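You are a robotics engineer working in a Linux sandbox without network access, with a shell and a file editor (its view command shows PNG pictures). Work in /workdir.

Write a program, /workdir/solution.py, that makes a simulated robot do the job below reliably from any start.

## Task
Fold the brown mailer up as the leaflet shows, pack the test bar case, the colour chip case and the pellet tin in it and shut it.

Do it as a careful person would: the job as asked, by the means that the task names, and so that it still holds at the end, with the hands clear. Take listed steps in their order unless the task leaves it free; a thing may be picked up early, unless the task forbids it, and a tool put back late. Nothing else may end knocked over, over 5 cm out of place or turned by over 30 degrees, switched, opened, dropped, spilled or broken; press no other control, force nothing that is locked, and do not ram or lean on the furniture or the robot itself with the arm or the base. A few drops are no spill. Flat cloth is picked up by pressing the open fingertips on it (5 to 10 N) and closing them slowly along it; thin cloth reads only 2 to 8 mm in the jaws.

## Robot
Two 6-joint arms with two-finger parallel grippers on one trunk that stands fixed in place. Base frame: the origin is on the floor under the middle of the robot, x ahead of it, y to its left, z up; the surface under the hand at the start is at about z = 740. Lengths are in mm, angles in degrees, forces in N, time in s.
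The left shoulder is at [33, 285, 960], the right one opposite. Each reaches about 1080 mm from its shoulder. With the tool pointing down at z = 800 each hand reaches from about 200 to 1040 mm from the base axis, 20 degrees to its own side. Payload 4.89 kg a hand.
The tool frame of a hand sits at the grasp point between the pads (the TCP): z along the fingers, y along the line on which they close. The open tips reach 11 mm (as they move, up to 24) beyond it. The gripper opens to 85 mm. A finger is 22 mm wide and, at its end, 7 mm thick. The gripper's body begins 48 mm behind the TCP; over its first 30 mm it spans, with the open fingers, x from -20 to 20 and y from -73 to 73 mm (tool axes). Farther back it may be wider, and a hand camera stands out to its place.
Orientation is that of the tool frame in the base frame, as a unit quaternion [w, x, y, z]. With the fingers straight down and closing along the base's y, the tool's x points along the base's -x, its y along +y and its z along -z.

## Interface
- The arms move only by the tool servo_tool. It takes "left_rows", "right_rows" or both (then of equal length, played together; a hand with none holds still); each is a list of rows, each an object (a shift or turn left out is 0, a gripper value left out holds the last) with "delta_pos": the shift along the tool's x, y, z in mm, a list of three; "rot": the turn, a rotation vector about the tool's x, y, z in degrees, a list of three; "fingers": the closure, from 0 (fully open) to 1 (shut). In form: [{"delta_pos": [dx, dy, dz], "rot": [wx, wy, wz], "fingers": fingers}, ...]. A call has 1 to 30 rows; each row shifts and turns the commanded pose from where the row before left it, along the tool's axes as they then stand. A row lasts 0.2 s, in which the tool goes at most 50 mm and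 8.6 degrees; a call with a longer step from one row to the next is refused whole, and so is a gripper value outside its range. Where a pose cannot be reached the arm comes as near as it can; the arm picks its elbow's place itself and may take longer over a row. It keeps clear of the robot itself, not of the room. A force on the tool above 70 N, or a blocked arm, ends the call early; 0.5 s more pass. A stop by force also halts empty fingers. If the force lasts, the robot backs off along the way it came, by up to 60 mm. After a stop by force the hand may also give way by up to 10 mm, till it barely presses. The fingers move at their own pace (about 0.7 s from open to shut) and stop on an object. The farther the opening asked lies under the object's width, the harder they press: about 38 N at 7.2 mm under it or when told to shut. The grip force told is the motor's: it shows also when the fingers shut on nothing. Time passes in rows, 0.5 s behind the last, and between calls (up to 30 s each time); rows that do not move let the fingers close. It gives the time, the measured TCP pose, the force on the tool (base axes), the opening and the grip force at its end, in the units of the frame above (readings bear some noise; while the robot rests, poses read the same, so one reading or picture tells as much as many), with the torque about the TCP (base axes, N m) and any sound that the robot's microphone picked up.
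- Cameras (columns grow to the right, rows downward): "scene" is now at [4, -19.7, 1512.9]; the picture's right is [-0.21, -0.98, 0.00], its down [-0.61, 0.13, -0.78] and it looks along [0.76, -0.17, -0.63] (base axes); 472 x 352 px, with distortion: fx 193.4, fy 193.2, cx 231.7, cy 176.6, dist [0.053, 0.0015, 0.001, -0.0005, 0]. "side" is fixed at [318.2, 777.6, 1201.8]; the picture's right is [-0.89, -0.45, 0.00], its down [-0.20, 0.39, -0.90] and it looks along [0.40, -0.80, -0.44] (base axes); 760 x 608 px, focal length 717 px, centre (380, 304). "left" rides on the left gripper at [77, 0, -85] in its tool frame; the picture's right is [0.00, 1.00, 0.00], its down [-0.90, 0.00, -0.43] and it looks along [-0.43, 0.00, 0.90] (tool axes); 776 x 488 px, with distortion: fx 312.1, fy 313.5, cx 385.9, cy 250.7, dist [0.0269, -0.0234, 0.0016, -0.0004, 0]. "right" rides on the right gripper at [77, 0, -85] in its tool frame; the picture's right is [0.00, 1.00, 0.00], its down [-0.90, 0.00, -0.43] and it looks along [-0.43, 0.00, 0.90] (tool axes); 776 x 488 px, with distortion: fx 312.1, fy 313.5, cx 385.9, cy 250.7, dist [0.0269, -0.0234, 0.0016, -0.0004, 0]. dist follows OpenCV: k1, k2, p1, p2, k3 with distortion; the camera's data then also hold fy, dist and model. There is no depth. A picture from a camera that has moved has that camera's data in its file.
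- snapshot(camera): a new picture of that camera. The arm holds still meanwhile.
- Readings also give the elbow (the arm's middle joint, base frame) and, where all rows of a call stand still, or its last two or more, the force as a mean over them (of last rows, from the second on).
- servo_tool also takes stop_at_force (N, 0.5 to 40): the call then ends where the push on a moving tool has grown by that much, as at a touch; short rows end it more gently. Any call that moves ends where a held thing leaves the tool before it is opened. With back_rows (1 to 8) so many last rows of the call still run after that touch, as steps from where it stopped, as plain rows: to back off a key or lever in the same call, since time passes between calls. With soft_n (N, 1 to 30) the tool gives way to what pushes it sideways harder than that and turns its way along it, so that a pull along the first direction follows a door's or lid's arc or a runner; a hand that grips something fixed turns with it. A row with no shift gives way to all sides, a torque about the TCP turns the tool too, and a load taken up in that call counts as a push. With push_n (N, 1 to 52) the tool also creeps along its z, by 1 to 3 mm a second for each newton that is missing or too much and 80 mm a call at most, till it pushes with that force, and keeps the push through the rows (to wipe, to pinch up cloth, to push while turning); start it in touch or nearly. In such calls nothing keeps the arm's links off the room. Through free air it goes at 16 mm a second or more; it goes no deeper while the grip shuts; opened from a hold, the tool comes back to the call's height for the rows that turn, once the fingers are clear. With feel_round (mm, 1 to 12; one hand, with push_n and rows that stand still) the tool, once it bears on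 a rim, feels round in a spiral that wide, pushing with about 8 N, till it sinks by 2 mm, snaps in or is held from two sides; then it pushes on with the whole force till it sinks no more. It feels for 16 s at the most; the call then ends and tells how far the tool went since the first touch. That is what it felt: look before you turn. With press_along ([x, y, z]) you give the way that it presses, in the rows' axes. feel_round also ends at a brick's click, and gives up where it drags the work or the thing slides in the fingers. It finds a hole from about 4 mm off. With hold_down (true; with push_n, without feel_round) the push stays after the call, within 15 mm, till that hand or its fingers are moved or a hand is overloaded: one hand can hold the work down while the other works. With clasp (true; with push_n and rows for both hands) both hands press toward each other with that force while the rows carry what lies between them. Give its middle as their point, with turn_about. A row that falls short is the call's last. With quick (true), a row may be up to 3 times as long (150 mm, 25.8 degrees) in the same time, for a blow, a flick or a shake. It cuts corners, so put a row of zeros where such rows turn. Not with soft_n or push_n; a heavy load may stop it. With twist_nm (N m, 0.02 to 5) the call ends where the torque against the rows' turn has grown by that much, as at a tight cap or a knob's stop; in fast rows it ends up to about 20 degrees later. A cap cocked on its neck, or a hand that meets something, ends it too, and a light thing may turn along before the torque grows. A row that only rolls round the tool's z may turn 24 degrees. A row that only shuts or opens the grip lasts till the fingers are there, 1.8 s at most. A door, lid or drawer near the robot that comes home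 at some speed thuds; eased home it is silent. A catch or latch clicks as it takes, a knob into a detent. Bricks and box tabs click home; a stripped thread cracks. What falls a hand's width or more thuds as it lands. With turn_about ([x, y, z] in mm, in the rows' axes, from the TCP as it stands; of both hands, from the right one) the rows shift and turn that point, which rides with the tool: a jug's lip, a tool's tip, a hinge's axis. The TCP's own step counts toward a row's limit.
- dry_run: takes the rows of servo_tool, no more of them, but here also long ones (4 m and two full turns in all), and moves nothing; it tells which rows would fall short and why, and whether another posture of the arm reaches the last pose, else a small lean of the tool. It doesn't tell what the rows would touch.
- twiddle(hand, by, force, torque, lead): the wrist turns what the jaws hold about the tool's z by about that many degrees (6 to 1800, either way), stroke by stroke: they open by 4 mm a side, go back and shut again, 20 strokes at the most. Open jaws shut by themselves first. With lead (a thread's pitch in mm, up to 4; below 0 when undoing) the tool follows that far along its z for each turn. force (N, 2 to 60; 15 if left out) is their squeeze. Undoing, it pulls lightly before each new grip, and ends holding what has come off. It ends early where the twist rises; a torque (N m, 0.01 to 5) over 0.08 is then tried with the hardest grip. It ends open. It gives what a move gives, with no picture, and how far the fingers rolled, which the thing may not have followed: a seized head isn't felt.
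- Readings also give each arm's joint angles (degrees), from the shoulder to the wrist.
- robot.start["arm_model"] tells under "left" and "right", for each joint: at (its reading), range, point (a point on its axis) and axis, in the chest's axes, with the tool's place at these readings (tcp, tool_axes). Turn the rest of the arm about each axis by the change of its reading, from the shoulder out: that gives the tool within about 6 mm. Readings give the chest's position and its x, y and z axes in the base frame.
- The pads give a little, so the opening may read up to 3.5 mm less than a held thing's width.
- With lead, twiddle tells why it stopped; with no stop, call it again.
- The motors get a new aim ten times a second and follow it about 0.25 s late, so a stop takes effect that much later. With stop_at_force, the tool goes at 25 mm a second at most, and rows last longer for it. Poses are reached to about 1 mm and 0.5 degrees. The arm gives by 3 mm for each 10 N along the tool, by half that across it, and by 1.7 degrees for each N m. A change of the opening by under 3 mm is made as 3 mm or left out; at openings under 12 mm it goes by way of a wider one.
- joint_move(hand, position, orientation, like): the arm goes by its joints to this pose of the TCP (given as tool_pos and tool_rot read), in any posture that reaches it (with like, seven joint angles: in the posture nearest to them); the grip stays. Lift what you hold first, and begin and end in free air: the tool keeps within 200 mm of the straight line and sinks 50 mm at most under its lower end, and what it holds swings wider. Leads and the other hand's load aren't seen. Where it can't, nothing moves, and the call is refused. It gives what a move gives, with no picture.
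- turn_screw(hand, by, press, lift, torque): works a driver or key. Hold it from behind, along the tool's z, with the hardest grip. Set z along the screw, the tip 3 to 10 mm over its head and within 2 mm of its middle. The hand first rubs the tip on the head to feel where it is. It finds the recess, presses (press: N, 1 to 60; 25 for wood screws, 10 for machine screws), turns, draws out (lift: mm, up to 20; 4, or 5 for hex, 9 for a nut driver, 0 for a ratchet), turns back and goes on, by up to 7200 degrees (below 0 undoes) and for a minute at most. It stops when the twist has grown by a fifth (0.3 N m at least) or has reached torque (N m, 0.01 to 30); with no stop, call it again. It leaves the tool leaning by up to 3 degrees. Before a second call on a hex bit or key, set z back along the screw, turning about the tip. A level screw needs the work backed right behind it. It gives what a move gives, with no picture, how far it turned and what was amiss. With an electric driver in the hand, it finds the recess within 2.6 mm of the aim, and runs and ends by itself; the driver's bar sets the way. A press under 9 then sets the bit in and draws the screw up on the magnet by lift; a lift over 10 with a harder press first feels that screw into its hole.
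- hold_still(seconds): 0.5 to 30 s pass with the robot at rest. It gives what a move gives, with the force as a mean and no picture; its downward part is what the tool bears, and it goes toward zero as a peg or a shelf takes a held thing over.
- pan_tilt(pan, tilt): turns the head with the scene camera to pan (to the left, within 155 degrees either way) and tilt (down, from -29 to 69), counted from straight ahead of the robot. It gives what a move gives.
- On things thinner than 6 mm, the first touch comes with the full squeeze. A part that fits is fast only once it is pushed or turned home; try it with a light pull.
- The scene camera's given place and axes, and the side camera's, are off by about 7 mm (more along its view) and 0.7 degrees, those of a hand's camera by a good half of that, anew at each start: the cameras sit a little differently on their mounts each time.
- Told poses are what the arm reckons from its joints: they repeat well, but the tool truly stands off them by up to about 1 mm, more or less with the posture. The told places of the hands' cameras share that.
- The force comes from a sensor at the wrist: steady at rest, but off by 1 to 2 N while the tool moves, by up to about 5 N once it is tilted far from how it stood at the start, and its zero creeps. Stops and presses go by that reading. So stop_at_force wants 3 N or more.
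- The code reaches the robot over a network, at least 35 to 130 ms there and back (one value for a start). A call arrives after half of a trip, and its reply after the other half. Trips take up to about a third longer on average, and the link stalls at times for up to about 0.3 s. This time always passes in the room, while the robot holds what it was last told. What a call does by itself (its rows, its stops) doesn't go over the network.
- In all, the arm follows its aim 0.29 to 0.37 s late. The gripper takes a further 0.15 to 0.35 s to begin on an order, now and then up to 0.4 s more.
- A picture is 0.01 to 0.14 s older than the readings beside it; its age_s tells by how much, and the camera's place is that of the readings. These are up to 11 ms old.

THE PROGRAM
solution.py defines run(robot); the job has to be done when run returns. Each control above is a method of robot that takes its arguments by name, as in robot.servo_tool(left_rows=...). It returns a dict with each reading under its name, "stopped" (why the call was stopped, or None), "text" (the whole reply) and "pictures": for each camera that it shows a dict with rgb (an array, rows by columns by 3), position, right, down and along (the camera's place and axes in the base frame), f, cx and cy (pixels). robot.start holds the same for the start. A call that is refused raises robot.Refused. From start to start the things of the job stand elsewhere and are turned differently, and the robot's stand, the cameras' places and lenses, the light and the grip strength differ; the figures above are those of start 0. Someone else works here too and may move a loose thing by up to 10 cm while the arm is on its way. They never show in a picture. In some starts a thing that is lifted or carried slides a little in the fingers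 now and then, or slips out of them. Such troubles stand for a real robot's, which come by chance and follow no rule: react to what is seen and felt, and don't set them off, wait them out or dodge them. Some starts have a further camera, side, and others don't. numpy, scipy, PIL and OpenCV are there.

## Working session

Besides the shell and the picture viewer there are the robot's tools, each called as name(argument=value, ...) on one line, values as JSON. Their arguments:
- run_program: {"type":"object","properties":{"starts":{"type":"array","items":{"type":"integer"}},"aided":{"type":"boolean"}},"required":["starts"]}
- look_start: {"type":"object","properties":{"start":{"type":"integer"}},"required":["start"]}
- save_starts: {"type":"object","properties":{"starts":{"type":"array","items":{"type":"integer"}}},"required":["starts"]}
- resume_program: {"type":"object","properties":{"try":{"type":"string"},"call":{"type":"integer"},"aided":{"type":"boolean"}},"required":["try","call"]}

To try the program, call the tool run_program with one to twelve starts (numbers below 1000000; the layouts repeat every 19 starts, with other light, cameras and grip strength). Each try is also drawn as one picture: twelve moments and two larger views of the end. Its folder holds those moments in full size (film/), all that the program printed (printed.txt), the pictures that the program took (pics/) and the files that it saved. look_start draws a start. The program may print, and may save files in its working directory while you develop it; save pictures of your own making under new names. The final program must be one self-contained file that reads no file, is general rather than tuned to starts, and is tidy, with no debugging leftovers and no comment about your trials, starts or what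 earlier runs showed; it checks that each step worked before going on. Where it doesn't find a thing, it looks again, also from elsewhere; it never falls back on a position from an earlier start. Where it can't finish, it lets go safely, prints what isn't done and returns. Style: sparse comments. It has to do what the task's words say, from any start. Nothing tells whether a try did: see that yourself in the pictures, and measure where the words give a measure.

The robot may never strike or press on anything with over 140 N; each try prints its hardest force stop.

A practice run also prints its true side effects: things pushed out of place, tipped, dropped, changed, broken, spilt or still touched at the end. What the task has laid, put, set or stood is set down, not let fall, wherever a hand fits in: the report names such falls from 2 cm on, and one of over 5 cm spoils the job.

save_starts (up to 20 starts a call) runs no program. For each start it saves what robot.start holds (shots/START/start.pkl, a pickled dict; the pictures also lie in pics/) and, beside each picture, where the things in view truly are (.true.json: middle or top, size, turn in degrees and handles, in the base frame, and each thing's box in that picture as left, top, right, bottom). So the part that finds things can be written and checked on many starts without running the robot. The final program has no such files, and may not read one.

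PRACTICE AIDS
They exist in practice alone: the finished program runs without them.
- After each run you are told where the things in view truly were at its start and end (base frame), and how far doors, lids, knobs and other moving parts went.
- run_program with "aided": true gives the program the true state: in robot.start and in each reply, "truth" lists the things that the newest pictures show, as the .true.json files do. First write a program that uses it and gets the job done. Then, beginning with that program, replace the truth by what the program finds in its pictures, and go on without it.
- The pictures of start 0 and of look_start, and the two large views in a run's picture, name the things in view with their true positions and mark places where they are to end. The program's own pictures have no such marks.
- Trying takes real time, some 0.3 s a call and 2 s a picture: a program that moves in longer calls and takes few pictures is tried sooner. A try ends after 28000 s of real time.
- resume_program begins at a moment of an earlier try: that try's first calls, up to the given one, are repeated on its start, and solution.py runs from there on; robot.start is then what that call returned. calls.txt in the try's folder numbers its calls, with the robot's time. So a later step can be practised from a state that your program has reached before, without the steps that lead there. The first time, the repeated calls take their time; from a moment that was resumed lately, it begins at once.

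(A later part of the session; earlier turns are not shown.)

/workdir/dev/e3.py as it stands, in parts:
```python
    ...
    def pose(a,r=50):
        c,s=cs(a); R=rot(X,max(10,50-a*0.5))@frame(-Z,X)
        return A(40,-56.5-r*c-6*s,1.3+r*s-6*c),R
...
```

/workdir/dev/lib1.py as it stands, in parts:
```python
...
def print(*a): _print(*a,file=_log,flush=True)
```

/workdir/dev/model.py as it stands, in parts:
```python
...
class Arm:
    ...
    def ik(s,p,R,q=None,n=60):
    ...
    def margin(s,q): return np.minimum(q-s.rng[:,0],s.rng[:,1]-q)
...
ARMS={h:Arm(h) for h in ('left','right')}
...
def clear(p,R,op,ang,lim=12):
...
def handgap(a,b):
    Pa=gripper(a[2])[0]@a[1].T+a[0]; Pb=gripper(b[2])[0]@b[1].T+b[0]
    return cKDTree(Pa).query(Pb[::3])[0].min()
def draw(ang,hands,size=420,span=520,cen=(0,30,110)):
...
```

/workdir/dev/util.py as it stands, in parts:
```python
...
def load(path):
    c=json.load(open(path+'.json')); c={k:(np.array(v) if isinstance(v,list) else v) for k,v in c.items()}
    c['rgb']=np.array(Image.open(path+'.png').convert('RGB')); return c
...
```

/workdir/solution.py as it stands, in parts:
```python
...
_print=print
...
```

View /workdir/tmp/a.png

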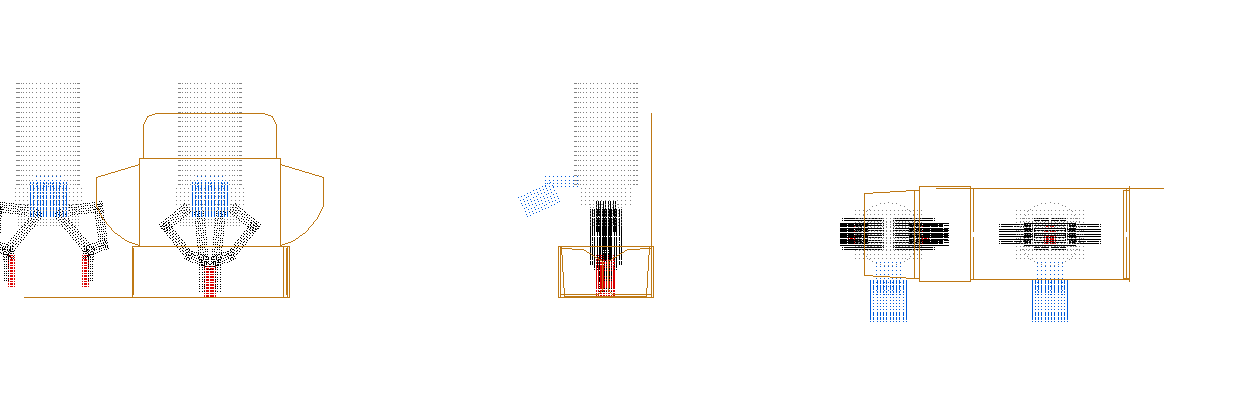

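```bash
cd /workdir && ls dev runs && cat dev/lib1.py && cat dev/e5.py
```

```text
dev:
e1.py
e2.py
e3.py
e4.py
e5.py
lib0.py
lib1.py
model.py
util.py

runs:
002_start0
003_start0
004_start0
005_start0
006_start0
007_start0
008_start0
009_start0
010_start0
011_start0
012_start0
013_start0
import numpy as np, pickle, time
from scipy.spatial.transform import Rotation as Rot
from PIL import Image
np.set_printoptions(precision=1, suppress=True, linewidth=200)
def q2R(q): return Rot.from_quat([q[1],q[2],q[3],q[0]]).as_matrix()
def R2q(R):
    x,y,z,w=Rot.from_matrix(R).as_quat(); return [w,x,y,z]
def unit(v): v=np.asarray(v,float); return v/np.linalg.norm(v)
def A(*v): return np.array(v,float)
def frame(z,x):
    z=unit(z); x=np.asarray(x,float); x=unit(x-z*(x@z)); return np.c_[x,np.cross(z,x),z]
def rot(axis,deg): return Rot.from_rotvec(unit(axis)*np.radians(deg)).as_matrix()
def cs(d): return np.cos(np.radians(d)),np.sin(np.radians(d))
X,Y,Z=np.eye(3)
DOWN=frame(-Z,-X)
TIP=24.2
class Bot:
    """Poses are given in the box frame (origin on the table under the base's middle)."""
    def __init__(s,robot):
        s.r=robot; s.last=robot.start; s.cmd={}
        for h in ('left','right'): s.sync(h)
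        s.setbox([0,0,0],0)
    def setbox(s,c,yaw): s.c=A(*c); s.B=rot(Z,yaw)
    def meas(s,h): return np.array(s.last[h+'_tool_pos']),q2R(s.last[h+'_tool_rot'])
    def sync(s,h): s.cmd[h]=s.meas(h)
    def loc(s,p,R): return s.B.T@(p-s.c),s.B.T@R
    def here(s,h): return s.loc(*s.cmd[h])
    def force(s,h): return s.B.T@np.array(s.last.get(h+'_mean force',s.last[h+'_ft_force']))
    def play(s,left=None,right=None,step=40,turn=8,rest=0,**kw):
        ways={h:w for h,w in (('left',left),('right',right)) if w}
        n=max(len(w) for w in ways.values()); rows={h:[] for h in ways}; poses={h:[] for h in ways}
        cur={h:s.cmd[h] for h in ways}
        for i in range(n):
            tgt={};m=1
            for h,w in ways.items():
                wp=w[min(i,len(w)-1)]
                p1=s.c+s.B@np.asarray(wp[0],float); R1=cur[h][1] if wp[1] is None else s.B@wp[1]
                rv=Rot.from_matrix(cur[h][1].T@R1).as_rotvec()
                m=max(m,int(np.ceil(max(np.linalg.norm(p1-cur[h][0])/step,np.degrees(np.linalg.norm(rv))/turn)-1e-6)))
                tgt[h]=(p1,rv,wp[2] if len(wp)>2 else None)
            for h,(p1,rv,f) in tgt.items():
                p,R=cur[h]; d=(p1-p)/m; dR=Rot.from_rotvec(rv/m).as_matrix()
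                for k in range(m):
                    row={'delta_pos':(R.T@d).tolist(),'rot':np.degrees(rv/m).tolist()}
                    if f is not None: row['fingers']=float(f)
                    p=p+d; R=R@dR; rows[h].append(row); poses[h].append((p,R))
                cur[h]=(p,R)
        for h in ways:
            rows[h]+=[{}]*rest; poses[h]+=[cur[h]]*rest
        N=len(next(iter(rows.values())))
        for i in range(0,N,30):
            s.last=s.r.servo_tool(**{h+'_rows':rows[h][i:i+30] for h in ways},**kw)
            if s.last['stopped']:
                if 'as much as was asked' not in s.last['stopped']: print('STOP',s.last['stopped'])
                for h in ways: s.sync(h)
                return False
            extra=[l for l in s.last['text'].split('\n') if not l.startswith(('left','right','time','chest','head'))]
            if extra: print('NOTE',extra)
            for h in ways: s.cmd[h]=poses[h][min(i+30,N)-1]
        return True
    def go(s,h,p,R=None,f=None,**kw): return s.play(**{h:[(p,R,f)]},**kw)
    def tip(s,h,p,R,f=None,L=TIP,**kw): return s.go(h,A(*p)-R[:,2]*L,R,f,**kw)
    def by(s,h,d,**kw): return s.go(h,s.here(h)[0]+A(*d),**kw)
    def show(s,tag=''):
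        r=s.last; o=f"{tag:10s} t={r['time']:.1f}"
        for h in ('left','right'):
            p,R=s.loc(*s.meas(h))
            o+=f" | {h[0]} tip={p+R[:,2]*TIP} F={s.force(h)} o={r[h+'_opening']}"
        print(o,'STOPPED' if r['stopped'] else '')
    def truth(s,cam=None,tag=''):
        r=s.r.snapshot(camera=cam) if cam else s.last
        th={t['name'].replace('brown mailer ',''):t for t in r['truth']}
        m=th.get('brown mailer',{})
        ab=lambda n:''.join(w[0] for w in n.split()).upper() if ' ' in n else n
        print('   T',tag,m.get('centre'),m.get('yaw'),m.get('tilt'),' '.join(f"{ab(n)}={t['now']:.1f}" for n,t in sorted(th.items()) if 'now' in t and abs(t['now'])>0.5))
        return th
    def truebox(s,th=None):
        th=th or {t['name'].replace('brown mailer ',''):t for t in s.last['truth']}
        loc={'front wall':(0,-56.5),'back wall':(0,56.5),'right outer wall':(98.3,0),'left outer wall':(-98.3,0)}
        m=th['brown mailer']; c=A(*m['centre'][:2]); yaw=m['yaw']
        ys=[]
        for n,q in (('right outer wall',(1,0)),('left outer wall',(-1,0)),('front wall',(0,-1)),('back wall',(0,1))):
            if n in th:
                d=A(*th[n]['pivot'][:2])-c; ys.append((np.degrees(np.arctan2(d[1],d[0])-np.arctan2(q[1],q[0]))-yaw+180)%360-180)
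        s.setbox([c[0],c[1],740],yaw+(np.clip(np.mean(ys),-.5,.5) if ys else 0))
    def hold(s,h,n):
        s.last=s.r.servo_tool(**{h+'_rows':[{}]*3},push_n=n,hold_down=True); s.sync(h)
    def hold(s,h,n):
        s.last=s.r.servo_tool(**{h+'_rows':[{}]*3},push_n=n,hold_down=True,press_along=(s.cmd[h][1].T@-Z).tolist()); s.sync(h)
_log=open('log.txt','w')
_print=print
def print(*a): _print(*a,file=_log,flush=True)
def run(robot):
    b=Bot(robot); t0=time.time()
    b.setbox([683,-95,740],-74.6)
    RL=rot(Y,-15)@rot(X,-30)@frame(-Z,Y); R0=frame(-Z,X); RR=rot(X,8)@R0
    RL=rot(X,-30)@frame(-Z,Y)
    E=A(0,42.5,11.3)
    off=RR@E
    b.play(left=[(A(15,25,60)-RL[:,2]*TIP,RL,0.1)],right=[(A(25,-126,60)-off,RR,0)]); b.show('above')
    b.tip('left',[15,25,10],RL); b.tip('left',[15,25,-15],RL,step=2,stop_at_force=4); b.show('touch')
    b.hold('left',45); b.show('press')
    b.go('right',A(25,-126,7)-off); b.go('right',A(25,-126,-4)-off,step=1,stop_at_force=3); b.show('table')
    z0=(b.here('right')[0]+off)[2]; print(z0)
    def at(a,tilt,deep,dz=0):
        c,s=cs(a); R=rot(X,tilt)@R0
        return A(25,-118.8,z0+0.2)+A(0,63*(1-c)+deep*c,63*s+dz-deep*s)-R@E,R
    def info(tag):
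        p,R=b.loc(*b.meas('right')); print(tag,'E',p+R@E,'F',b.force('right'),'FL',b.force('left')); b.truth()
    for top in (10,16,22):
        b.play(right=[at(0,8,-7,8),at(0,8,-5)],rest=1); b.play(right=[at(0,8,5.5)],step=2,rest=2); info('edge')
        b.play(right=[at(a,8,5.5,a*0.1) for a in range(2,top+1,2)],rest=2); info('lifted')
        b.play(right=[at(a,8,5.5*a/top+2*(1-a/top),a*0.1) for a in range(top-2,3,-2)]+[at(4,8,1),at(4,8,0),at(4,8,-3)],rest=2); info('released')
        robot.hold_still(seconds=3); b.truth('side' if top==22 else None)
    print(time.time()-t0)
```

```bash
cd /workdir && cat dev/model.py && cat dev/util.py && cat L
```

```text
import numpy as np, pickle, cv2
from scipy.spatial.transform import Rotation as Rot
from scipy.spatial import cKDTree
from PIL import Image
AM=pickle.load(open('/workdir/shots/0/start.pkl','rb'))['arm_model']
J=[0,1,3,4,5,6]
def rv(a): return Rot.from_rotvec(a).as_matrix()
class Arm:
    def __init__(s,h):
        m=AM[h]; s.at=np.array(m['at'])[J]; s.rng=np.array(m['range'])[J]
        s.pt=np.array(m['point'])[J]+[0,0,960]; s.ax=np.array(m['axis'])[J]; s.ax/=np.linalg.norm(s.ax,axis=1)[:,None]
        s.tcp=np.array(m['tcp'])+[0,0,960]; s.R0=Rot.from_matrix(np.array(m['tool_axes']).T).as_matrix()
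    def fk(s,q):
        R=np.eye(3);t=np.zeros(3);P=[];Ax=[]
        for i in range(6):
            p=R@s.pt[i]+t; a=R@s.ax[i]; P.append(p);Ax.append(a)
            D=rv(a*np.radians(q[i]-s.at[i])); R=D@R; t=D@(t-p)+p
        return R@s.tcp+t,R@s.R0,np.array(P),np.array(Ax)
    def ik(s,p,R,q=None,n=60):
        q=np.array(s.at if q is None else q,float)
        for _ in range(n):
            p0,R0,P,Ax=s.fk(q)
            e=np.r_[p-p0,Rot.from_matrix(R@R0.T).as_rotvec()*200]
            if np.linalg.norm(e)<0.05: break
            Jm=np.r_[np.cross(Ax,p0-P).T,Ax.T*200]
            d=np.degrees(np.linalg.solve(Jm.T@Jm+25*np.eye(6),Jm.T@e))
            q+=d*min(1,15/np.abs(d).max())
        return q,np.linalg.norm(e)
    def margin(s,q): return np.minimum(q-s.rng[:,0],s.rng[:,1]-q)
    def capsules(s,q):
        p,R,P,Ax=s.fk(q); z=R[:,2]
        el=P[2]; up=P[1]+Ax[1]*((el-P[1])@Ax[1])
        inn=P[3]+Ax[2]*0
        off=(P[4]-P[3]); n=off/np.linalg.norm(off)
        e2=el+n*(((P[3]-el)@n)+0)
        return [(P[3]-n*55,P[4]-n*10,45),(P[4]-(P[5]-P[4])*0.5,P[5],45),(P[5]-z*55,P[5]+z*100,42),(e2,P[3],42)]
ARMS={h:Arm(h) for h in ('left','right')}
def boxpts(c,hs,R=np.eye(3),d=3.0):
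    g=[np.linspace(-h,h,max(2,int(np.ceil(2*h/d))+1)) for h in hs]
    G=np.stack(np.meshgrid(*g,indexing='ij'),-1).reshape(-1,3)
    G=G[(np.abs(np.abs(G)-hs)<1e-6).any(1)]
    return G@R.T+c
def link(a,b,hx,r,d=3.0):
    a=np.array([0,*a]);b=np.array([0,*b]);v=b-a;L=np.linalg.norm(v);v=v/L
    return boxpts((a+b)/2,np.array([hx,r,L/2+r*0.7]),np.c_[[1,0,0],np.cross(v,[1,0,0]),v],d)
def tiplen(op):
    y=op/2+7.5-13.2; return -77.2+np.sqrt(57.5**2-y*y)+44.4
_G={}
def gripper(op):
    """surface points in the tool frame and a label each: 0 pad, 1 finger, 2 body, 3 camera"""
    op=round(op)
    if op in _G: return _G[op]
    y=op/2; L=tiplen(op); piv=(y+7.5,L-44.4); kn=(y+25.5,L-51)
    a=np.arctan2(piv[0]-13.2,piv[1]+77.2); da=np.arctan2(37,44)-a
    dr=(30.6+31.7*np.cos(-0.119+da),-83.2+31.7*np.sin(-0.119+da))
    F=[(boxpts([0,y+3.3,L-18.75],np.array([11,3.3,18.75]),d=2),0),(boxpts([0,y+9.5,L-23],np.array([7.5,3,16])),1),
       (link(piv,kn,13.5,6),1),(link((y+7,L-38),piv,13.5,6),1),(link((13.2,-77.2),piv,19.5,5.5),1),(link(kn,dr,6,5),1),(link((30.6,-83.2),dr,12,6),1)]
    F+= [(p*[1,-1,1],l) for p,l in F]
    F+=[(boxpts([0,0,-77],np.array([19.5,37,13]),d=4),2),(boxpts([0,0,-100],np.array([30,41,10]),d=5),2)]
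    t=np.linspace(0,2*np.pi,48,endpoint=False)
    F+=[(np.concatenate([np.c_[39*np.cos(t),39*np.sin(t),t*0+z] for z in range(-240,-108,6)]),2)]
    Rc=np.array([[0,1,0],[-.9,0,-.43],[-.43,0,.9]]).T
    F+=[(boxpts(np.array([77,0,-85])-Rc[:,2]*12,np.array([22,22,13]),Rc,4),3),(boxpts([55,0,-118],np.array([20,15,6]),d=5),3)]
    _G[op]=(np.concatenate([p for p,l in F]),np.concatenate([np.full(len(p),l) for p,l in F])); return _G[op]
def mir(P,s): return [(s*x,y) for x,y in P]
PAN={'base':(None,None,None,[(-98.3,-56.5),(98.3,-56.5),(98.3,56.5),(-98.3,56.5)]),
 'F':('base',(0,-56.5),(-1,0),[(-95.5,-56.5),(95.5,-56.5),(95.5,-119.5),(-95.5,-119.5)]),
 'B':('base',(0,56.5),(1,0),[(-95.5,56.5),(95.5,56.5),(95.5,119.5),(-95.5,119.5)]),
 'lid':('B',(0,119.6),(1,0),[(-87,119.6),(87,119.6),(87,229),(-87,229)]),
 'tuck':('lid',(0,229),(1,0),[(-82,229),(82,229),(82,270),(77,281),(66,285),(-66,285),(-77,281),(-82,270)])}
for s,n in ((1,'R'),(-1,'L')):
    ax=(0,-s)
    PAN[n+'FE']=('F',(95*s,0),ax,mir([(95,-60),(143,-60),(148,-65),(148,-102),(124,-116),(95,-117.5)],s))
    PAN[n+'BE']=('B',(95*s,0),ax,mir([(95,60),(143,60),(148,65),(148,102),(124,116),(95,117.5)],s))
    PAN[n+'O']=('base',(98.3*s,0),ax,mir([(98.3,-58.5),(162,-58.5),(162,58.5),(98.3,58.5)],s))
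    PAN[n+'T']=(n+'O',(161.3*s,0),ax,mir([(161.3,-54.5),(168.2,-54.5),(168.2,54.5),(161.3,54.5)],s))
    PAN[n+'I']=(n+'T',(168.2*s,0),ax,mir([(168.2,-54.5),(230,-51),(230,51),(168.2,54.5)],s))
    PAN[n+'W']=('lid',(87*s,0),ax,mir([(87,121),(102,126),(118,137),(132,153),(141,170),(141,205),(87,222)],s))
def panels(ang):
    T={}
    for n,(par,pv,ax,poly) in PAN.items():
        if par is None: T[n]=(np.eye(3),np.zeros(3)); continue
        R,t=T[par]; D=rv(np.array([*ax,0.])*np.radians(ang.get(n,0))); p=np.array([*pv,1.3])
        T[n]=(R@D,R@(p-D@p)+t)
    return T
def polydist(Q,poly):
    P=np.array(poly,float); Pn=np.roll(P,-1,0); d=Pn-P
    w=Q[:,None,:]-P[None]; t=np.clip((w*d).sum(-1)/(d*d).sum(-1),0,1)
    dist=np.linalg.norm(w-t[...,None]*d,axis=-1).min(1)
    cr=d[None,:,0]*w[...,1]-d[None,:,1]*w[...,0]
    return np.where((cr>=0).all(1)|(cr<=0).all(1),0,dist)
def clear(p,R,op,ang,lim=12):
    G,lab=gripper(op); W=G@R.T+p; out={}
    for n,(Rp,t) in panels(ang).items():
        Q=(W-t)@Rp; m=np.abs(Q[:,2]-1.3)<lim+2
        if not m.any(): continue
        d=np.hypot(polydist(Q[m,:2],PAN[n][3]),Q[m,2]-1.3)-1.3
        for l in range(4):
            k=lab[m]==l
            if k.any() and d[k].min()<lim: out[n+':'+'pfbc'[l]]=round(float(d[k].min()),1)
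    for l in range(4):
        z=W[lab==l,2].min()
        if z<lim and l>0: out['table:'+'pfbc'[l]]=round(float(z),1)
    return out
def handgap(a,b):
    Pa=gripper(a[2])[0]@a[1].T+a[0]; Pb=gripper(b[2])[0]@b[1].T+b[0]
    return cKDTree(Pa).query(Pb[::3])[0].min()
def draw(ang,hands,size=420,span=520,cen=(0,30,110)):
    ims=[]
    for right,up in (((1,0,0),(0,0,1)),((0,1,0),(0,0,1)),((1,0,0),(0,1,0))):
        im=np.full((size,size,3),255,np.uint8); M=np.array([right,up],float)*[[1],[-1]]*size/span
        px=lambda P:((P-cen)@M.T+size/2).astype(int)
        for p,R,op in hands:
            G,lab=gripper(op); q=px(G@R.T+p); k=((q>=0)&(q<size)).all(1)
            im[q[k,1],q[k,0]]=np.array([(220,0,0),(0,0,0),(130,130,130),(0,90,220)])[lab[k]]
        for n,(Rp,t) in panels(ang).items():
            P=np.c_[PAN[n][3],np.full(len(PAN[n][3]),1.3)]@Rp.T+t
            cv2.polylines(im,[px(P)],True,(190,120,20),1)
        ims.append(im)
    return np.concatenate(ims,1)
import numpy as np, cv2, json, pickle
from PIL import Image
def load(path):
    c=json.load(open(path+'.json')); c={k:(np.array(v) if isinstance(v,list) else v) for k,v in c.items()}
    c['rgb']=np.array(Image.open(path+'.png').convert('RGB')); return c
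def project(c,P):
    P=np.asarray(P,float)-c['position']
    z=P@c['along']; x=P@c['right']/z; y=P@c['down']/z
    k1,k2,p1,p2,k3=c.get('dist',[0]*5)
    r2=x*x+y*y; g=1+k1*r2+k2*r2*r2+k3*r2**3
    xd=x*g+2*p1*x*y+p2*(r2+2*x*x); yd=y*g+p1*(r2+2*y*y)+2*p2*x*y
    return np.stack([c['f']*xd+c['cx'],c.get('fy',c['f'])*yd+c['cy']],-1)
def ortho(c,cen,yaw,ur,vr,z,res):
    a=np.radians(yaw); U=np.array([np.cos(a),np.sin(a),0]); V=np.array([-np.sin(a),np.cos(a),0])
    u=np.arange(ur[0],ur[1],res); v=np.arange(vr[1],vr[0],-res)
    P=np.array([cen[0],cen[1],z])+u[None,:,None]*U+v[:,None,None]*V
    m=project(c,P).astype(np.float32)
    return cv2.remap(c['rgb'],m[...,0],m[...,1],cv2.INTER_CUBIC)
def grid(im,ur,vr,res,step=20):
    im=im.copy()
    for u in range(int(np.ceil(ur[0]/step))*step,int(ur[1]),step):
        x=int(round((u-ur[0])/res)); im[::4,x]=(255,255,0); cv2.putText(im,str(u),(x+1,10),0,0.35,(255,0,0))
    for v in range(int(np.ceil((vr[0]+1)/step))*step,int(vr[1]),step):
        y=int(round((vr[1]-v)/res)); im[y,::4]=(255,255,0); cv2.putText(im,str(v),(0,y-1),0,0.35,(255,0,0))
    return im
#!/bin/bash
D=$(ls -d /workdir/runs/* | tail -1); echo $D; cat $D/log.txt; date
```

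View /workdir/start0/pics/000_scene.png

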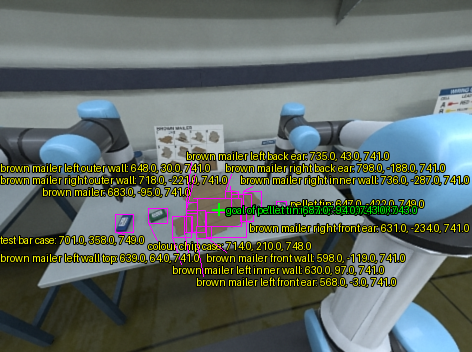

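View /workdir/start0/pics/000_side.png

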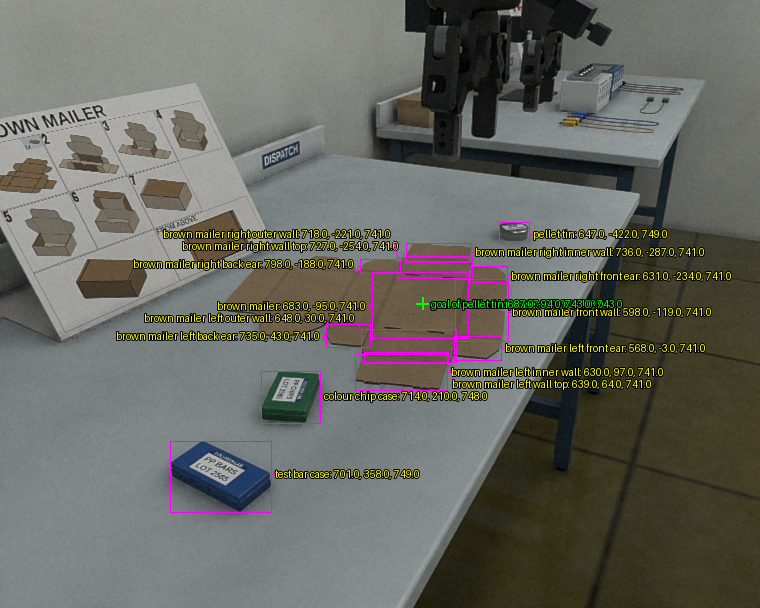

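```bash
cd /workdir && cat > tmp/c1.py <<'E'
import sys; sys.path.insert(0,'dev')
from model import *
np.set_printoptions(precision=1,suppress=True,linewidth=200)
def unit(v): v=np.asarray(v,float); return v/np.linalg.norm(v)
def A(*v): return np.array(v,float)
def frame(z,x):
    z=unit(z); x=np.asarray(x,float); x=unit(x-z*(x@z)); return np.c_[x,np.cross(z,x),z]
def rot(axis,deg): return Rot.from_rotvec(unit(axis)*np.radians(deg)).as_matrix()
X,Y,Z=np.eye(3)
def lean(o,t,cam): return rot(np.cross(Z,o),t)@frame(-Z,cam)
B=rot(Z,-90)
def kin(h,p,R,x):
    q,e=ARMS[h].ik(A(x,0,740)+B@p,B@R); return q,round(e,1),ARMS[h].margin(q).min().round()
ang=dict(B=106,lid=13,tuck=4)
for o,t,cam in (((-.5,-1,0),35,-X),((-.5,-1,0),35,-Y),((0,-1,0),35,-Y),((-1,-1,0),40,(-1,-1,0))):
    R=lean(unit(o),t,A(*cam)); p=A(-40,-5,2.6+4)-R[:,2]*24.2
    RR=lean(Y,10,X); pr=A(50,-25,190)-RR@A(0,42.5*np.sign(RR[:,1]@Y),11.3)
    print(o,t,cam,clear(p,R,0,ang,30),handgap((p,R,0),(pr,RR,85)),[kin('left',p,R,x) for x in (500,700)])
print([kin('right',pr,RR,x) for x in (500,700)])
for t in (8,45):
  RR=lean(Y,t,X); pr=A(50,285,0+t)-RR@A(0,42.5*np.sign(RR[:,1]@Y),11.3)
  print(t,[kin('right',pr,RR,x) for x in (500,700)])
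Image.fromarray(draw(ang,[(p,R,0),(A(50,-25,190)-lean(Y,10,X)@A(0,42.5*np.sign(RR[:,1]@Y),11.3),lean(Y,10,X),85)])).save('tmp/v.png')
print(ARMS['left'].rng)
E
python3 tmp/c1.py; python3 - <<'E'
import json,glob
for s in (3,5,17):
    t=json.load(open(f'/workdir/shots/{s}/pics/000_scene.true.json'))
    t=t if isinstance(t,list) else t.get('things',t)
    print(s,[(x['name'],x.get('centre'),x.get('yaw')) for x in t if 'wall' not in x['name'] and 'ear' not in x['name']])
E
```

```text
(-0.5, -1, 0) 35 [-1. -0. -0.] {'base:p': -1.2, 'base:f': 1.2, 'F:f': 22.6, 'lid:f': 5.9, 'lid:b': 27.3, 'tuck:b': 28.1, 'LW:f': 10.5, 'table:f': 3.8} 95.85050859938 [(array([ 28.2,  38.2, 132.2, 205.4,  90.9, -62.1]), np.float64(0.0), np.float64(32.0)), (array([ 18.9,  46.2, 105.9, 186.9,  85.6, -69.8]), np.float64(0.0), np.float64(58.0))]
(-0.5, -1, 0) 35 [-0. -1. -0.] {'base:p': -1.2, 'base:f': 2.5, 'F:f': 27.7, 'table:f': 5.1} 94.08444003478161 [(array([ 28.2,  38.2, 132.2, 205.4,  90.9,  27.9]), np.float64(0.0), np.float64(32.0)), (array([ 18.8,  46.2, 105.9, 186.9,  85.6,  20.2]), np.float64(0.0), np.float64(58.0))]
(0, -1, 0) 35 [-0. -1. -0.] {'base:p': -1.3, 'base:f': 5.3, 'F:f': 28.3, 'table:f': 7.9} 43.63644965767368 [(array([ 36.9,  38.2, 126.4, 193.9, 110.2,  31.6]), np.float64(0.0), np.float64(38.0)), (array([ 25.6,  47.4, 101.6, 181.3, 104.4,  21.4]), np.float64(0.0), np.float64(62.0))]
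(-1, -1, 0) 40 (-1, -1, 0) {'base:p': -0.9, 'base:f': 4.4, 'F:f': 25.8, 'lid:b': 25.0, 'LFE:c': 17.8, 'LO:f': 29.9, 'LW:f': 18.5, 'LW:b': 18.2, 'table:f': 7.0, 'table:c': 20.4} 124.1138764488713 [(array([ 20.3,  40.9, 135.2, 213.5,  74.4, -19.4]), np.float64(0.0), np.float64(29.0)), (array([ 13.3,  47.4, 107.6, 190.5,  70.3, -25.3]), np.float64(0.0), np.float64(56.0))]
[(array([ 27.7,  12.3, 103.9, 107.3,  85.4, -62.7]), np.float64(0.0), np.float64(60.0)), (array([ 20.2,  33.2,  73.5,  97.3,  86.6, -70.1]), np.float64(0.0), np.float64(71.0))]
8 [(array([ 17.7,  55.6,  62.2, 110.1,  87.6, -72.5]), np.float64(0.0), np.float64(56.0)), (array([ 14. ,  92.5, -12.8,  74.1,  87.8, -76. ]), np.float64(58.5), np.float64(-15.0))]
45 [(array([ 14.7,  88.2, -10.7,  34.6,  79.3, -79.3]), np.float64(53.1), np.float64(-13.0)), (array([ 11. ,  77.3,  12.3,  53. ,  78.8, -76.3]), np.float64(212.0), np.float64(10.0))]
[[-170.  170.]
 [ -95.  112.]
 [   2.  164.]
 [ -66.  273.]
 [-170.  170.]
 [-175.  175.]]
3 [('brown mailer', [554.0, -22.0, 741.0], -89.0), ('test bar case', [461.0, 320.0, 749.0], 12.0), ('brown mailer inside', None, -89.0), ('colour chip case', [763.0, 309.0, 748.0], -124.0), ('pellet tin', [725.0, -374.0, 749.0], 35.0), ('brown mailer right lid wing', [731.0, -129.0, 741.0], None), ('brown mailer lid', [729.0, -19.0, 741.0], None)]
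5 [('brown mailer', [726.0, -27.0, 741.0], -84.0), ('test bar case', [685.0, 302.0, 749.0], 114.0), ('brown mailer inside', None, -84.0), ('colour chip case', [817.0, 254.0, 748.0], 138.0), ('pellet tin', [895.0, -385.0, 749.0], -126.0), ('brown mailer left lid wing', [889.0, 101.0, 741.0], None)]
17 [('brown mailer', [692.0, 96.0, 741.0], -87.0), ('test bar case', [657.0, 530.0, 749.0], -84.0), ('brown mailer inside', None, -87.0), ('colour chip case', [756.0, 425.0, 748.0], -138.0), ('pellet tin', [627.0, -189.0, 749.0], 15.0)]
```

```bash
cd /workdir && python3 - <<'E'
from PIL import Image
import os
ims=[]
for s in (3,5,17):
    im=Image.open(f'shots/{s}/pics/000_scene.png').convert('RGB').crop((60,90,400,320)).resize((510,345),Image.BICUBIC); ims.append(im)
W=Image.new('RGB',(1530,345))
for i,im in enumerate(ims): W.paste(im,(510*i,0))
W.save('tmp/w.png')
for s in range(19): print(s, os.path.exists(f'shots/{s}/pics/000_side.png'),end='; ')
E
```

```text
0 True; 1 True; 2 True; 3 True; 4 True; 5 True; 6 True; 7 True; 8 True; 9 True; 10 True; 11 True; 12 True; 13 True; 14 True; 15 True; 16 True; 17 True; 18 True; 
```

View /workdir/tmp/w.png

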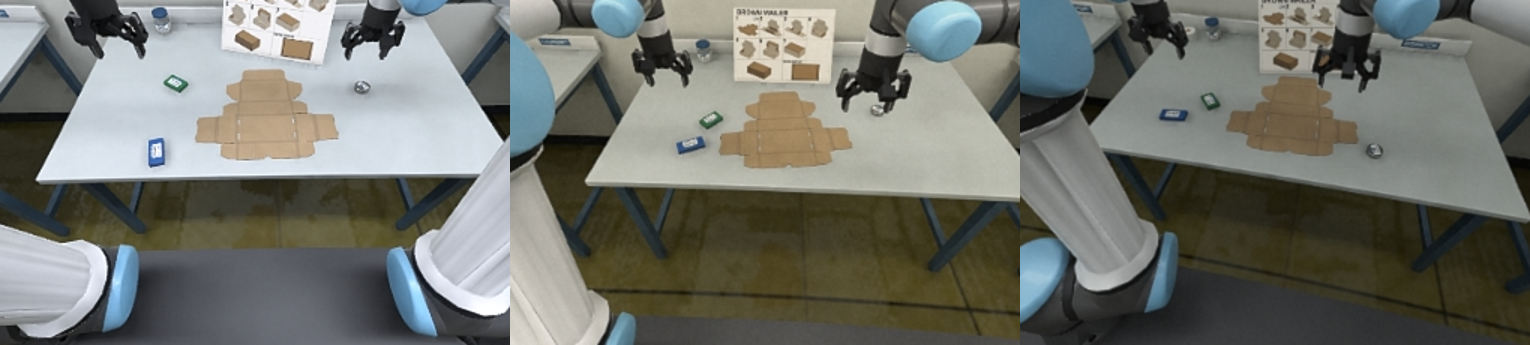

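```bash
cd /workdir && cat > dev/m.py <<'E'
import sys; sys.path.insert(0,'/workdir/dev')
from model import *
np.set_printoptions(precision=1,suppress=True,linewidth=200)
def unit(v): v=np.asarray(v,float); return v/np.linalg.norm(v)
def A(*v): return np.array(v,float)
def frame(z,x):
    z=unit(z); x=np.asarray(x,float); x=unit(x-z*(x@z)); return np.c_[x,np.cross(z,x),z]
def rot(axis,deg): return Rot.from_rotvec(unit(axis)*np.radians(deg)).as_matrix()
X,Y,Z=np.eye(3)
def lean(o,t,cam=-Y): return rot(np.cross(Z,o),t)@frame(-Z,cam)
B=rot(Z,-90)
def kin(h,p,R,x,y=0):
    q,e=ARMS[h].ik(A(x,y,740)+B@p,B@R); return f"q={q.round()} e={e:.0f} m={ARMS[h].margin(q).min():.0f}"
E
cat > tmp/c1.py <<'E'
exec(open('dev/m.py').read())
for x in (530,580,610,640):
  for t,z in ((8,0),(30,15),(55,35)):
    RR=lean(X,t); pr=A(82,250,z)-RR@A(0,42.5*np.sign(RR[:,1]@X),11.3)
    print(x,t,kin('right',pr,RR,x))
E
python3 tmp/c1.py
```

```text
530 8 q=[ 16.  56.  65. 124.  82.  16.] e=0 m=56
530 30 q=[  9.  52.  75. 132.  60.  10.] e=0 m=60
530 55 q=[  2.  53.  80. 135.  35.   3.] e=0 m=59
580 8 q=[ 15.  62.  52. 117.  82.  15.] e=0 m=50
580 30 q=[  8.  58.  62. 125.  60.  10.] e=0 m=54
580 55 q=[  2.  58.  69. 129.  35.   3.] e=0 m=54
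610 8 q=[ 14.  67.  42. 112.  82.  15.] e=0 m=40
610 30 q=[  8.  62.  54. 121.  60.   9.] e=0 m=50
610 55 q=[  1.  62.  61. 125.  35.   3.] e=0 m=50
640 8 q=[ 14.  73.  30. 105.  82.  14.] e=0 m=28
640 30 q=[  8.  67.  44. 115.  60.   9.] e=0 m=42
640 55 q=[  1.  66.  52. 120.  35.   2.] e=0 m=46
```

```bash
cd /workdir && cat > dev/core.py <<'E'
import numpy as np
import cv2
from scipy.spatial.transform import Rotation

X, Y, Z = np.eye(3)
HANDS = ('left', 'right')
CARD = 2.6
OPEN = 85.0


def vec(*v):
    return np.array(v, float)


def unit(v):
    v = np.asarray(v, float)
    return v / np.linalg.norm(v)


def rot(axis, deg):
    return Rotation.from_rotvec(unit(axis) * np.radians(deg)).as_matrix()


def cs(deg):
    return np.cos(np.radians(deg)), np.sin(np.radians(deg))


def wrap(deg, period=360):
    return (deg + period / 2) % period - period / 2


def upright(camera=-Y):
    """Tool pointing down, with its camera toward the given side."""
    x = unit(camera)
    return np.c_[x, np.cross(-Z, x), -Z]


def lean(toward, deg, camera=-Y):
    return rot(np.cross(Z, toward), deg) @ upright(camera)


def reach(gap):
    """How far the fingertips stand beyond the TCP at an opening."""
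    return np.sqrt(57.5 ** 2 - (gap / 2 - 5.7) ** 2) - 32.9


def tip(p, R, gap=0.0):
    """Way point with the middle between the fingertips at p."""
    return np.asarray(p, float) - R[:, 2] * reach(gap), R, gap


def pad(p, R, side, gap=OPEN):
    """Way point with the inner tip edge of the finger on the given side at p."""
    return tip(p - R[:, 1] * np.sign(R[:, 1] @ side) * gap / 2, R, gap)


class Trouble(Exception):
    pass


class Arms:
    """Moves both hands through way points given in a frame that lies on the table."""

    def __init__(self, robot):
        self.robot, self.last, self.aim = robot, robot.start, {}
        self.origin, self.axes = np.zeros(3), np.eye(3)
        self.sync(*HANDS)

    def set_frame(self, origin, yaw):
        self.origin, self.axes = vec(*origin), rot(Z, yaw)

    def measured(self, hand):
        w, x, y, z = self.last[hand + '_tool_rot']
        return vec(*self.last[hand + '_tool_pos']), Rotation.from_quat([x, y, z, w]).as_matrix()

    def sync(self, *hands):
        for hand in hands:
            self.aim[hand] = self.measured(hand)

    def local(self, pose):
        return self.axes.T @ (pose[0] - self.origin), self.axes.T @ pose[1]

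    def at(self, hand):
        return self.local(self.aim[hand])

    def force(self, hand):
        return self.axes.T @ vec(*self.last.get(hand + '_mean force', self.last[hand + '_ft_force']))

    def gap(self, hand):
        return self.last[hand + '_opening']

    def plan(self, ways, step, turn):
        rows, poses = {h: [] for h in ways}, {h: [] for h in ways}
        now = {h: self.aim[h] for h in ways}
        for i in range(max(map(len, ways.values()))):
            legs = {}
            for hand, way in ways.items():
                p, R, gap = way[min(i, len(way) - 1)]
                spin = Rotation.from_matrix(now[hand][1].T @ self.axes @ R).as_rotvec(degrees=True)
                legs[hand] = self.origin + self.axes @ p - now[hand][0], spin, gap
            n = max(max(np.linalg.norm(d) / step, np.linalg.norm(s) / turn) for d, s, _ in legs.values())
            n = max(1, int(np.ceil(n - 1e-6)))
            for hand, (shift, spin, gap) in legs.items():
                p, R = now[hand]
                for _ in range(n):
                    row = {'delta_pos': (R.T @ shift / n).tolist(), 'rot': (spin / n).tolist()}
                    if gap is not None:
                        row['fingers'] = float(np.clip(1 - gap / OPEN, 0, 1))
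                    p, R = p + shift / n, R @ Rotation.from_rotvec(spin / n, degrees=True).as_matrix()
                    rows[hand].append(row)
                    poses[hand].append((p, R))
                now[hand] = p, R
        return rows, poses

    def move(self, ways, step=40.0, turn=8.0, rest=0, **options):
        """Plays lists of (position, axes, opening) per hand together. False if the call was stopped."""
        rows, poses = self.plan(ways, step, turn)
        for hand in ways:
            rows[hand] += [{}] * rest
            poses[hand] += poses[hand][-1:] * rest
        for i in range(0, len(rows[hand]), 30):
            self.last = self.robot.servo_tool(**{h + '_rows': rows[h][i:i + 30] for h in ways}, **options)
            if self.last['stopped']:
                self.sync(*ways)
                return False
            for h in ways:
                self.aim[h] = poses[h][i:i + 30][-1]
        return True

    def shift(self, hands, by, gap=None, **options):
        return self.move({h: [(self.at(h)[0] + by, self.at(h)[1], gap)] for h in hands}, **options)

    def feel(self, hand, by, force=3, step=1.0):
        """Moves until the hand touches something; tells whether it did."""
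        return not self.shift([hand], by, step=step, stop_at_force=force)

    def press(self, hand, force):
        down = self.aim[hand][1].T @ -Z
        self.last = self.robot.servo_tool(**{hand + '_rows': [{}] * 3}, push_n=force, hold_down=True,
                                          press_along=down.tolist())
        self.sync(hand)
E
cat > dev/dbg.py <<'E'

import time, pickle
np.set_printoptions(precision=1, suppress=True, linewidth=220)
_log=open('log.txt','w'); _print=print
def print(*a): _print(*a,file=_log,flush=True)
class Spy:
    def __init__(s,r): s.r=r; s.start=r.start; s.Refused=r.Refused; s.n=0; s.last=r.start
    def __getattr__(s,k):
        def f(**kw):
            o=getattr(s.r,k)(**kw); s.n+=1; s.last=o
            if o.get('stopped') and 'as much as was asked' not in o['stopped']: print('  !! STOP',s.n,o['stopped'])
            keys=[x+':' for x in o]
            ex=[l for l in o['text'].split('\n') if l and not any(l.startswith(x) for x in keys) and k!='snapshot']
            if ex: print('  NOTE',s.n,ex)
            return o
        return f
def show(a,tag='',L=None):
    r=a.last; o=f"{tag:9s} #{a.robot.n} t={r['time']:.0f}"
    for h in HANDS:
        p,R=a.local(a.measured(h)); e=a.at(h)[0]-p
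        o+=f" | {h[0]} tip={p+R[:,2]*reach(a.gap(h))} F={a.force(h)} o={a.gap(h)}"+(f" ERR{e}" if np.linalg.norm(e)>5 else '')
    print(o,'STOPPED' if r['stopped'] else '')
def things(a): return {t['name'].replace('brown mailer ',''):t for t in a.robot.last.get('truth',[])}
def truth(a,cam=None,tag=''):
    if cam: a.robot.snapshot(camera=cam)
    th=things(a); m=th.get('brown mailer',{})
    ab=lambda n:''.join(w[0] for w in n.split()).upper() if ' ' in n else n
    print('   T',tag,m.get('centre'),m.get('yaw'),m.get('tilt'),' '.join(f"{ab(n)}={t['now']:.1f}" for n,t in sorted(th.items()) if 'now' in t))
    return th
def truebox(a):
    th=things(a)
    loc={'front wall':(0,-56.5),'back wall':(0,56.5),'right outer wall':(98.3,0),'left outer wall':(-98.3,0)}
    m=th['brown mailer']; c=vec(*m['centre'][:2]); yaw=m['yaw']; ys=[]
    for n,q in loc.items():
        if n in th and 'pivot' in th[n]:
            d=vec(*th[n]['pivot'][:2])-c; ys.append(wrap(np.degrees(np.arctan2(d[1],d[0])-np.arctan2(q[1],q[0]))-yaw))
    a.set_frame([c[0],c[1],740],yaw+(np.clip(np.mean(ys),-.5,.5) if ys else 0)); print('   frame',a.origin,yaw)
E
cat > dev/e6.py <<'E'

def chain(a,lam=11):
    lam=lam*min(1,a/15)
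    return vec(56.5,1.3)+63.1*vec(*cs(a))+109.4*vec(*cs(a+lam))+21*vec(*cs(a+lam*1.2)), a+lam*1.2
def run(robot):
    a=Arms(Spy(robot)); truebox(a); truth(a)
    RL=lean(unit((-.5,-1,0)),35); R8=lean(X,8)
    a.move({'left':[tip((-40,-5,60),RL)],'right':[pad(vec(90,250,60),R8,X)]},rest=1); a.sync(*HANDS); show(a,'above')
    a.move({'left':[tip((-40,-5,12),RL)],'right':[pad(vec(90,250,6),R8,X)]})
    a.feel('left',-20*Z,4,2); a.press('left',40); show(a,'press')
    a.feel('right',-10*Z); z0=(a.at('right')[0]-pad(vec(0,0,0),R8,X)[0])[2]; print(z0)
    a.move({'right':[pad(vec(88,250,z0+.3),R8,X),pad(vec(79,250,z0+.3),R8,X)]},step=2,rest=2); show(a,'edge'); truth(a)
    def up(z,t,u): return pad(vec(u,56.5+np.sqrt(193.5**2-z*z),z0+z),lean(X,t),X)
    for w in ([up(5,10,78.5),up(10,16,78)],[up(15,24,77.5),up(20,32,77)],[up(25,41,76),up(30,50,75)],[up(30,55,70),up(28,55,62)]):
        a.move({'right':w},step=3,turn=3,rest=2); show(a,'lift'); truth(a)
    truth(a,'side')
    def arc(an):
        (v,z),th=chain(an); c,s=cs(th); d=1.3+11*s
        return pad(vec(64,v+d*s,z-d*c-12),lean(X,55),X)
    for lo,hi in ((10,30),(35,60),(65,90),(95,105)):
        a.move({'right':[arc(x) for x in range(lo,hi+1,5)]},step=15,rest=2); show(a,f'arc{hi}'); truth(a)
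    truth(a,'side')
    a.move({'right':[arc(x) for x in range(100,64,-5)]},step=15,rest=2); show(a,'back'); truth(a)
    a.shift(['right'],vec(50,0,30)); a.shift(['left'],60*Z); truth(a,'side')
    for i in range(3): a.robot.hold_still(seconds=5); truth(a)
E
cat dev/core.py dev/dbg.py dev/e6.py > solution.py; python3 -c "import ast;ast.parse(open('solution.py').read())"
```

```text
(no output)
```

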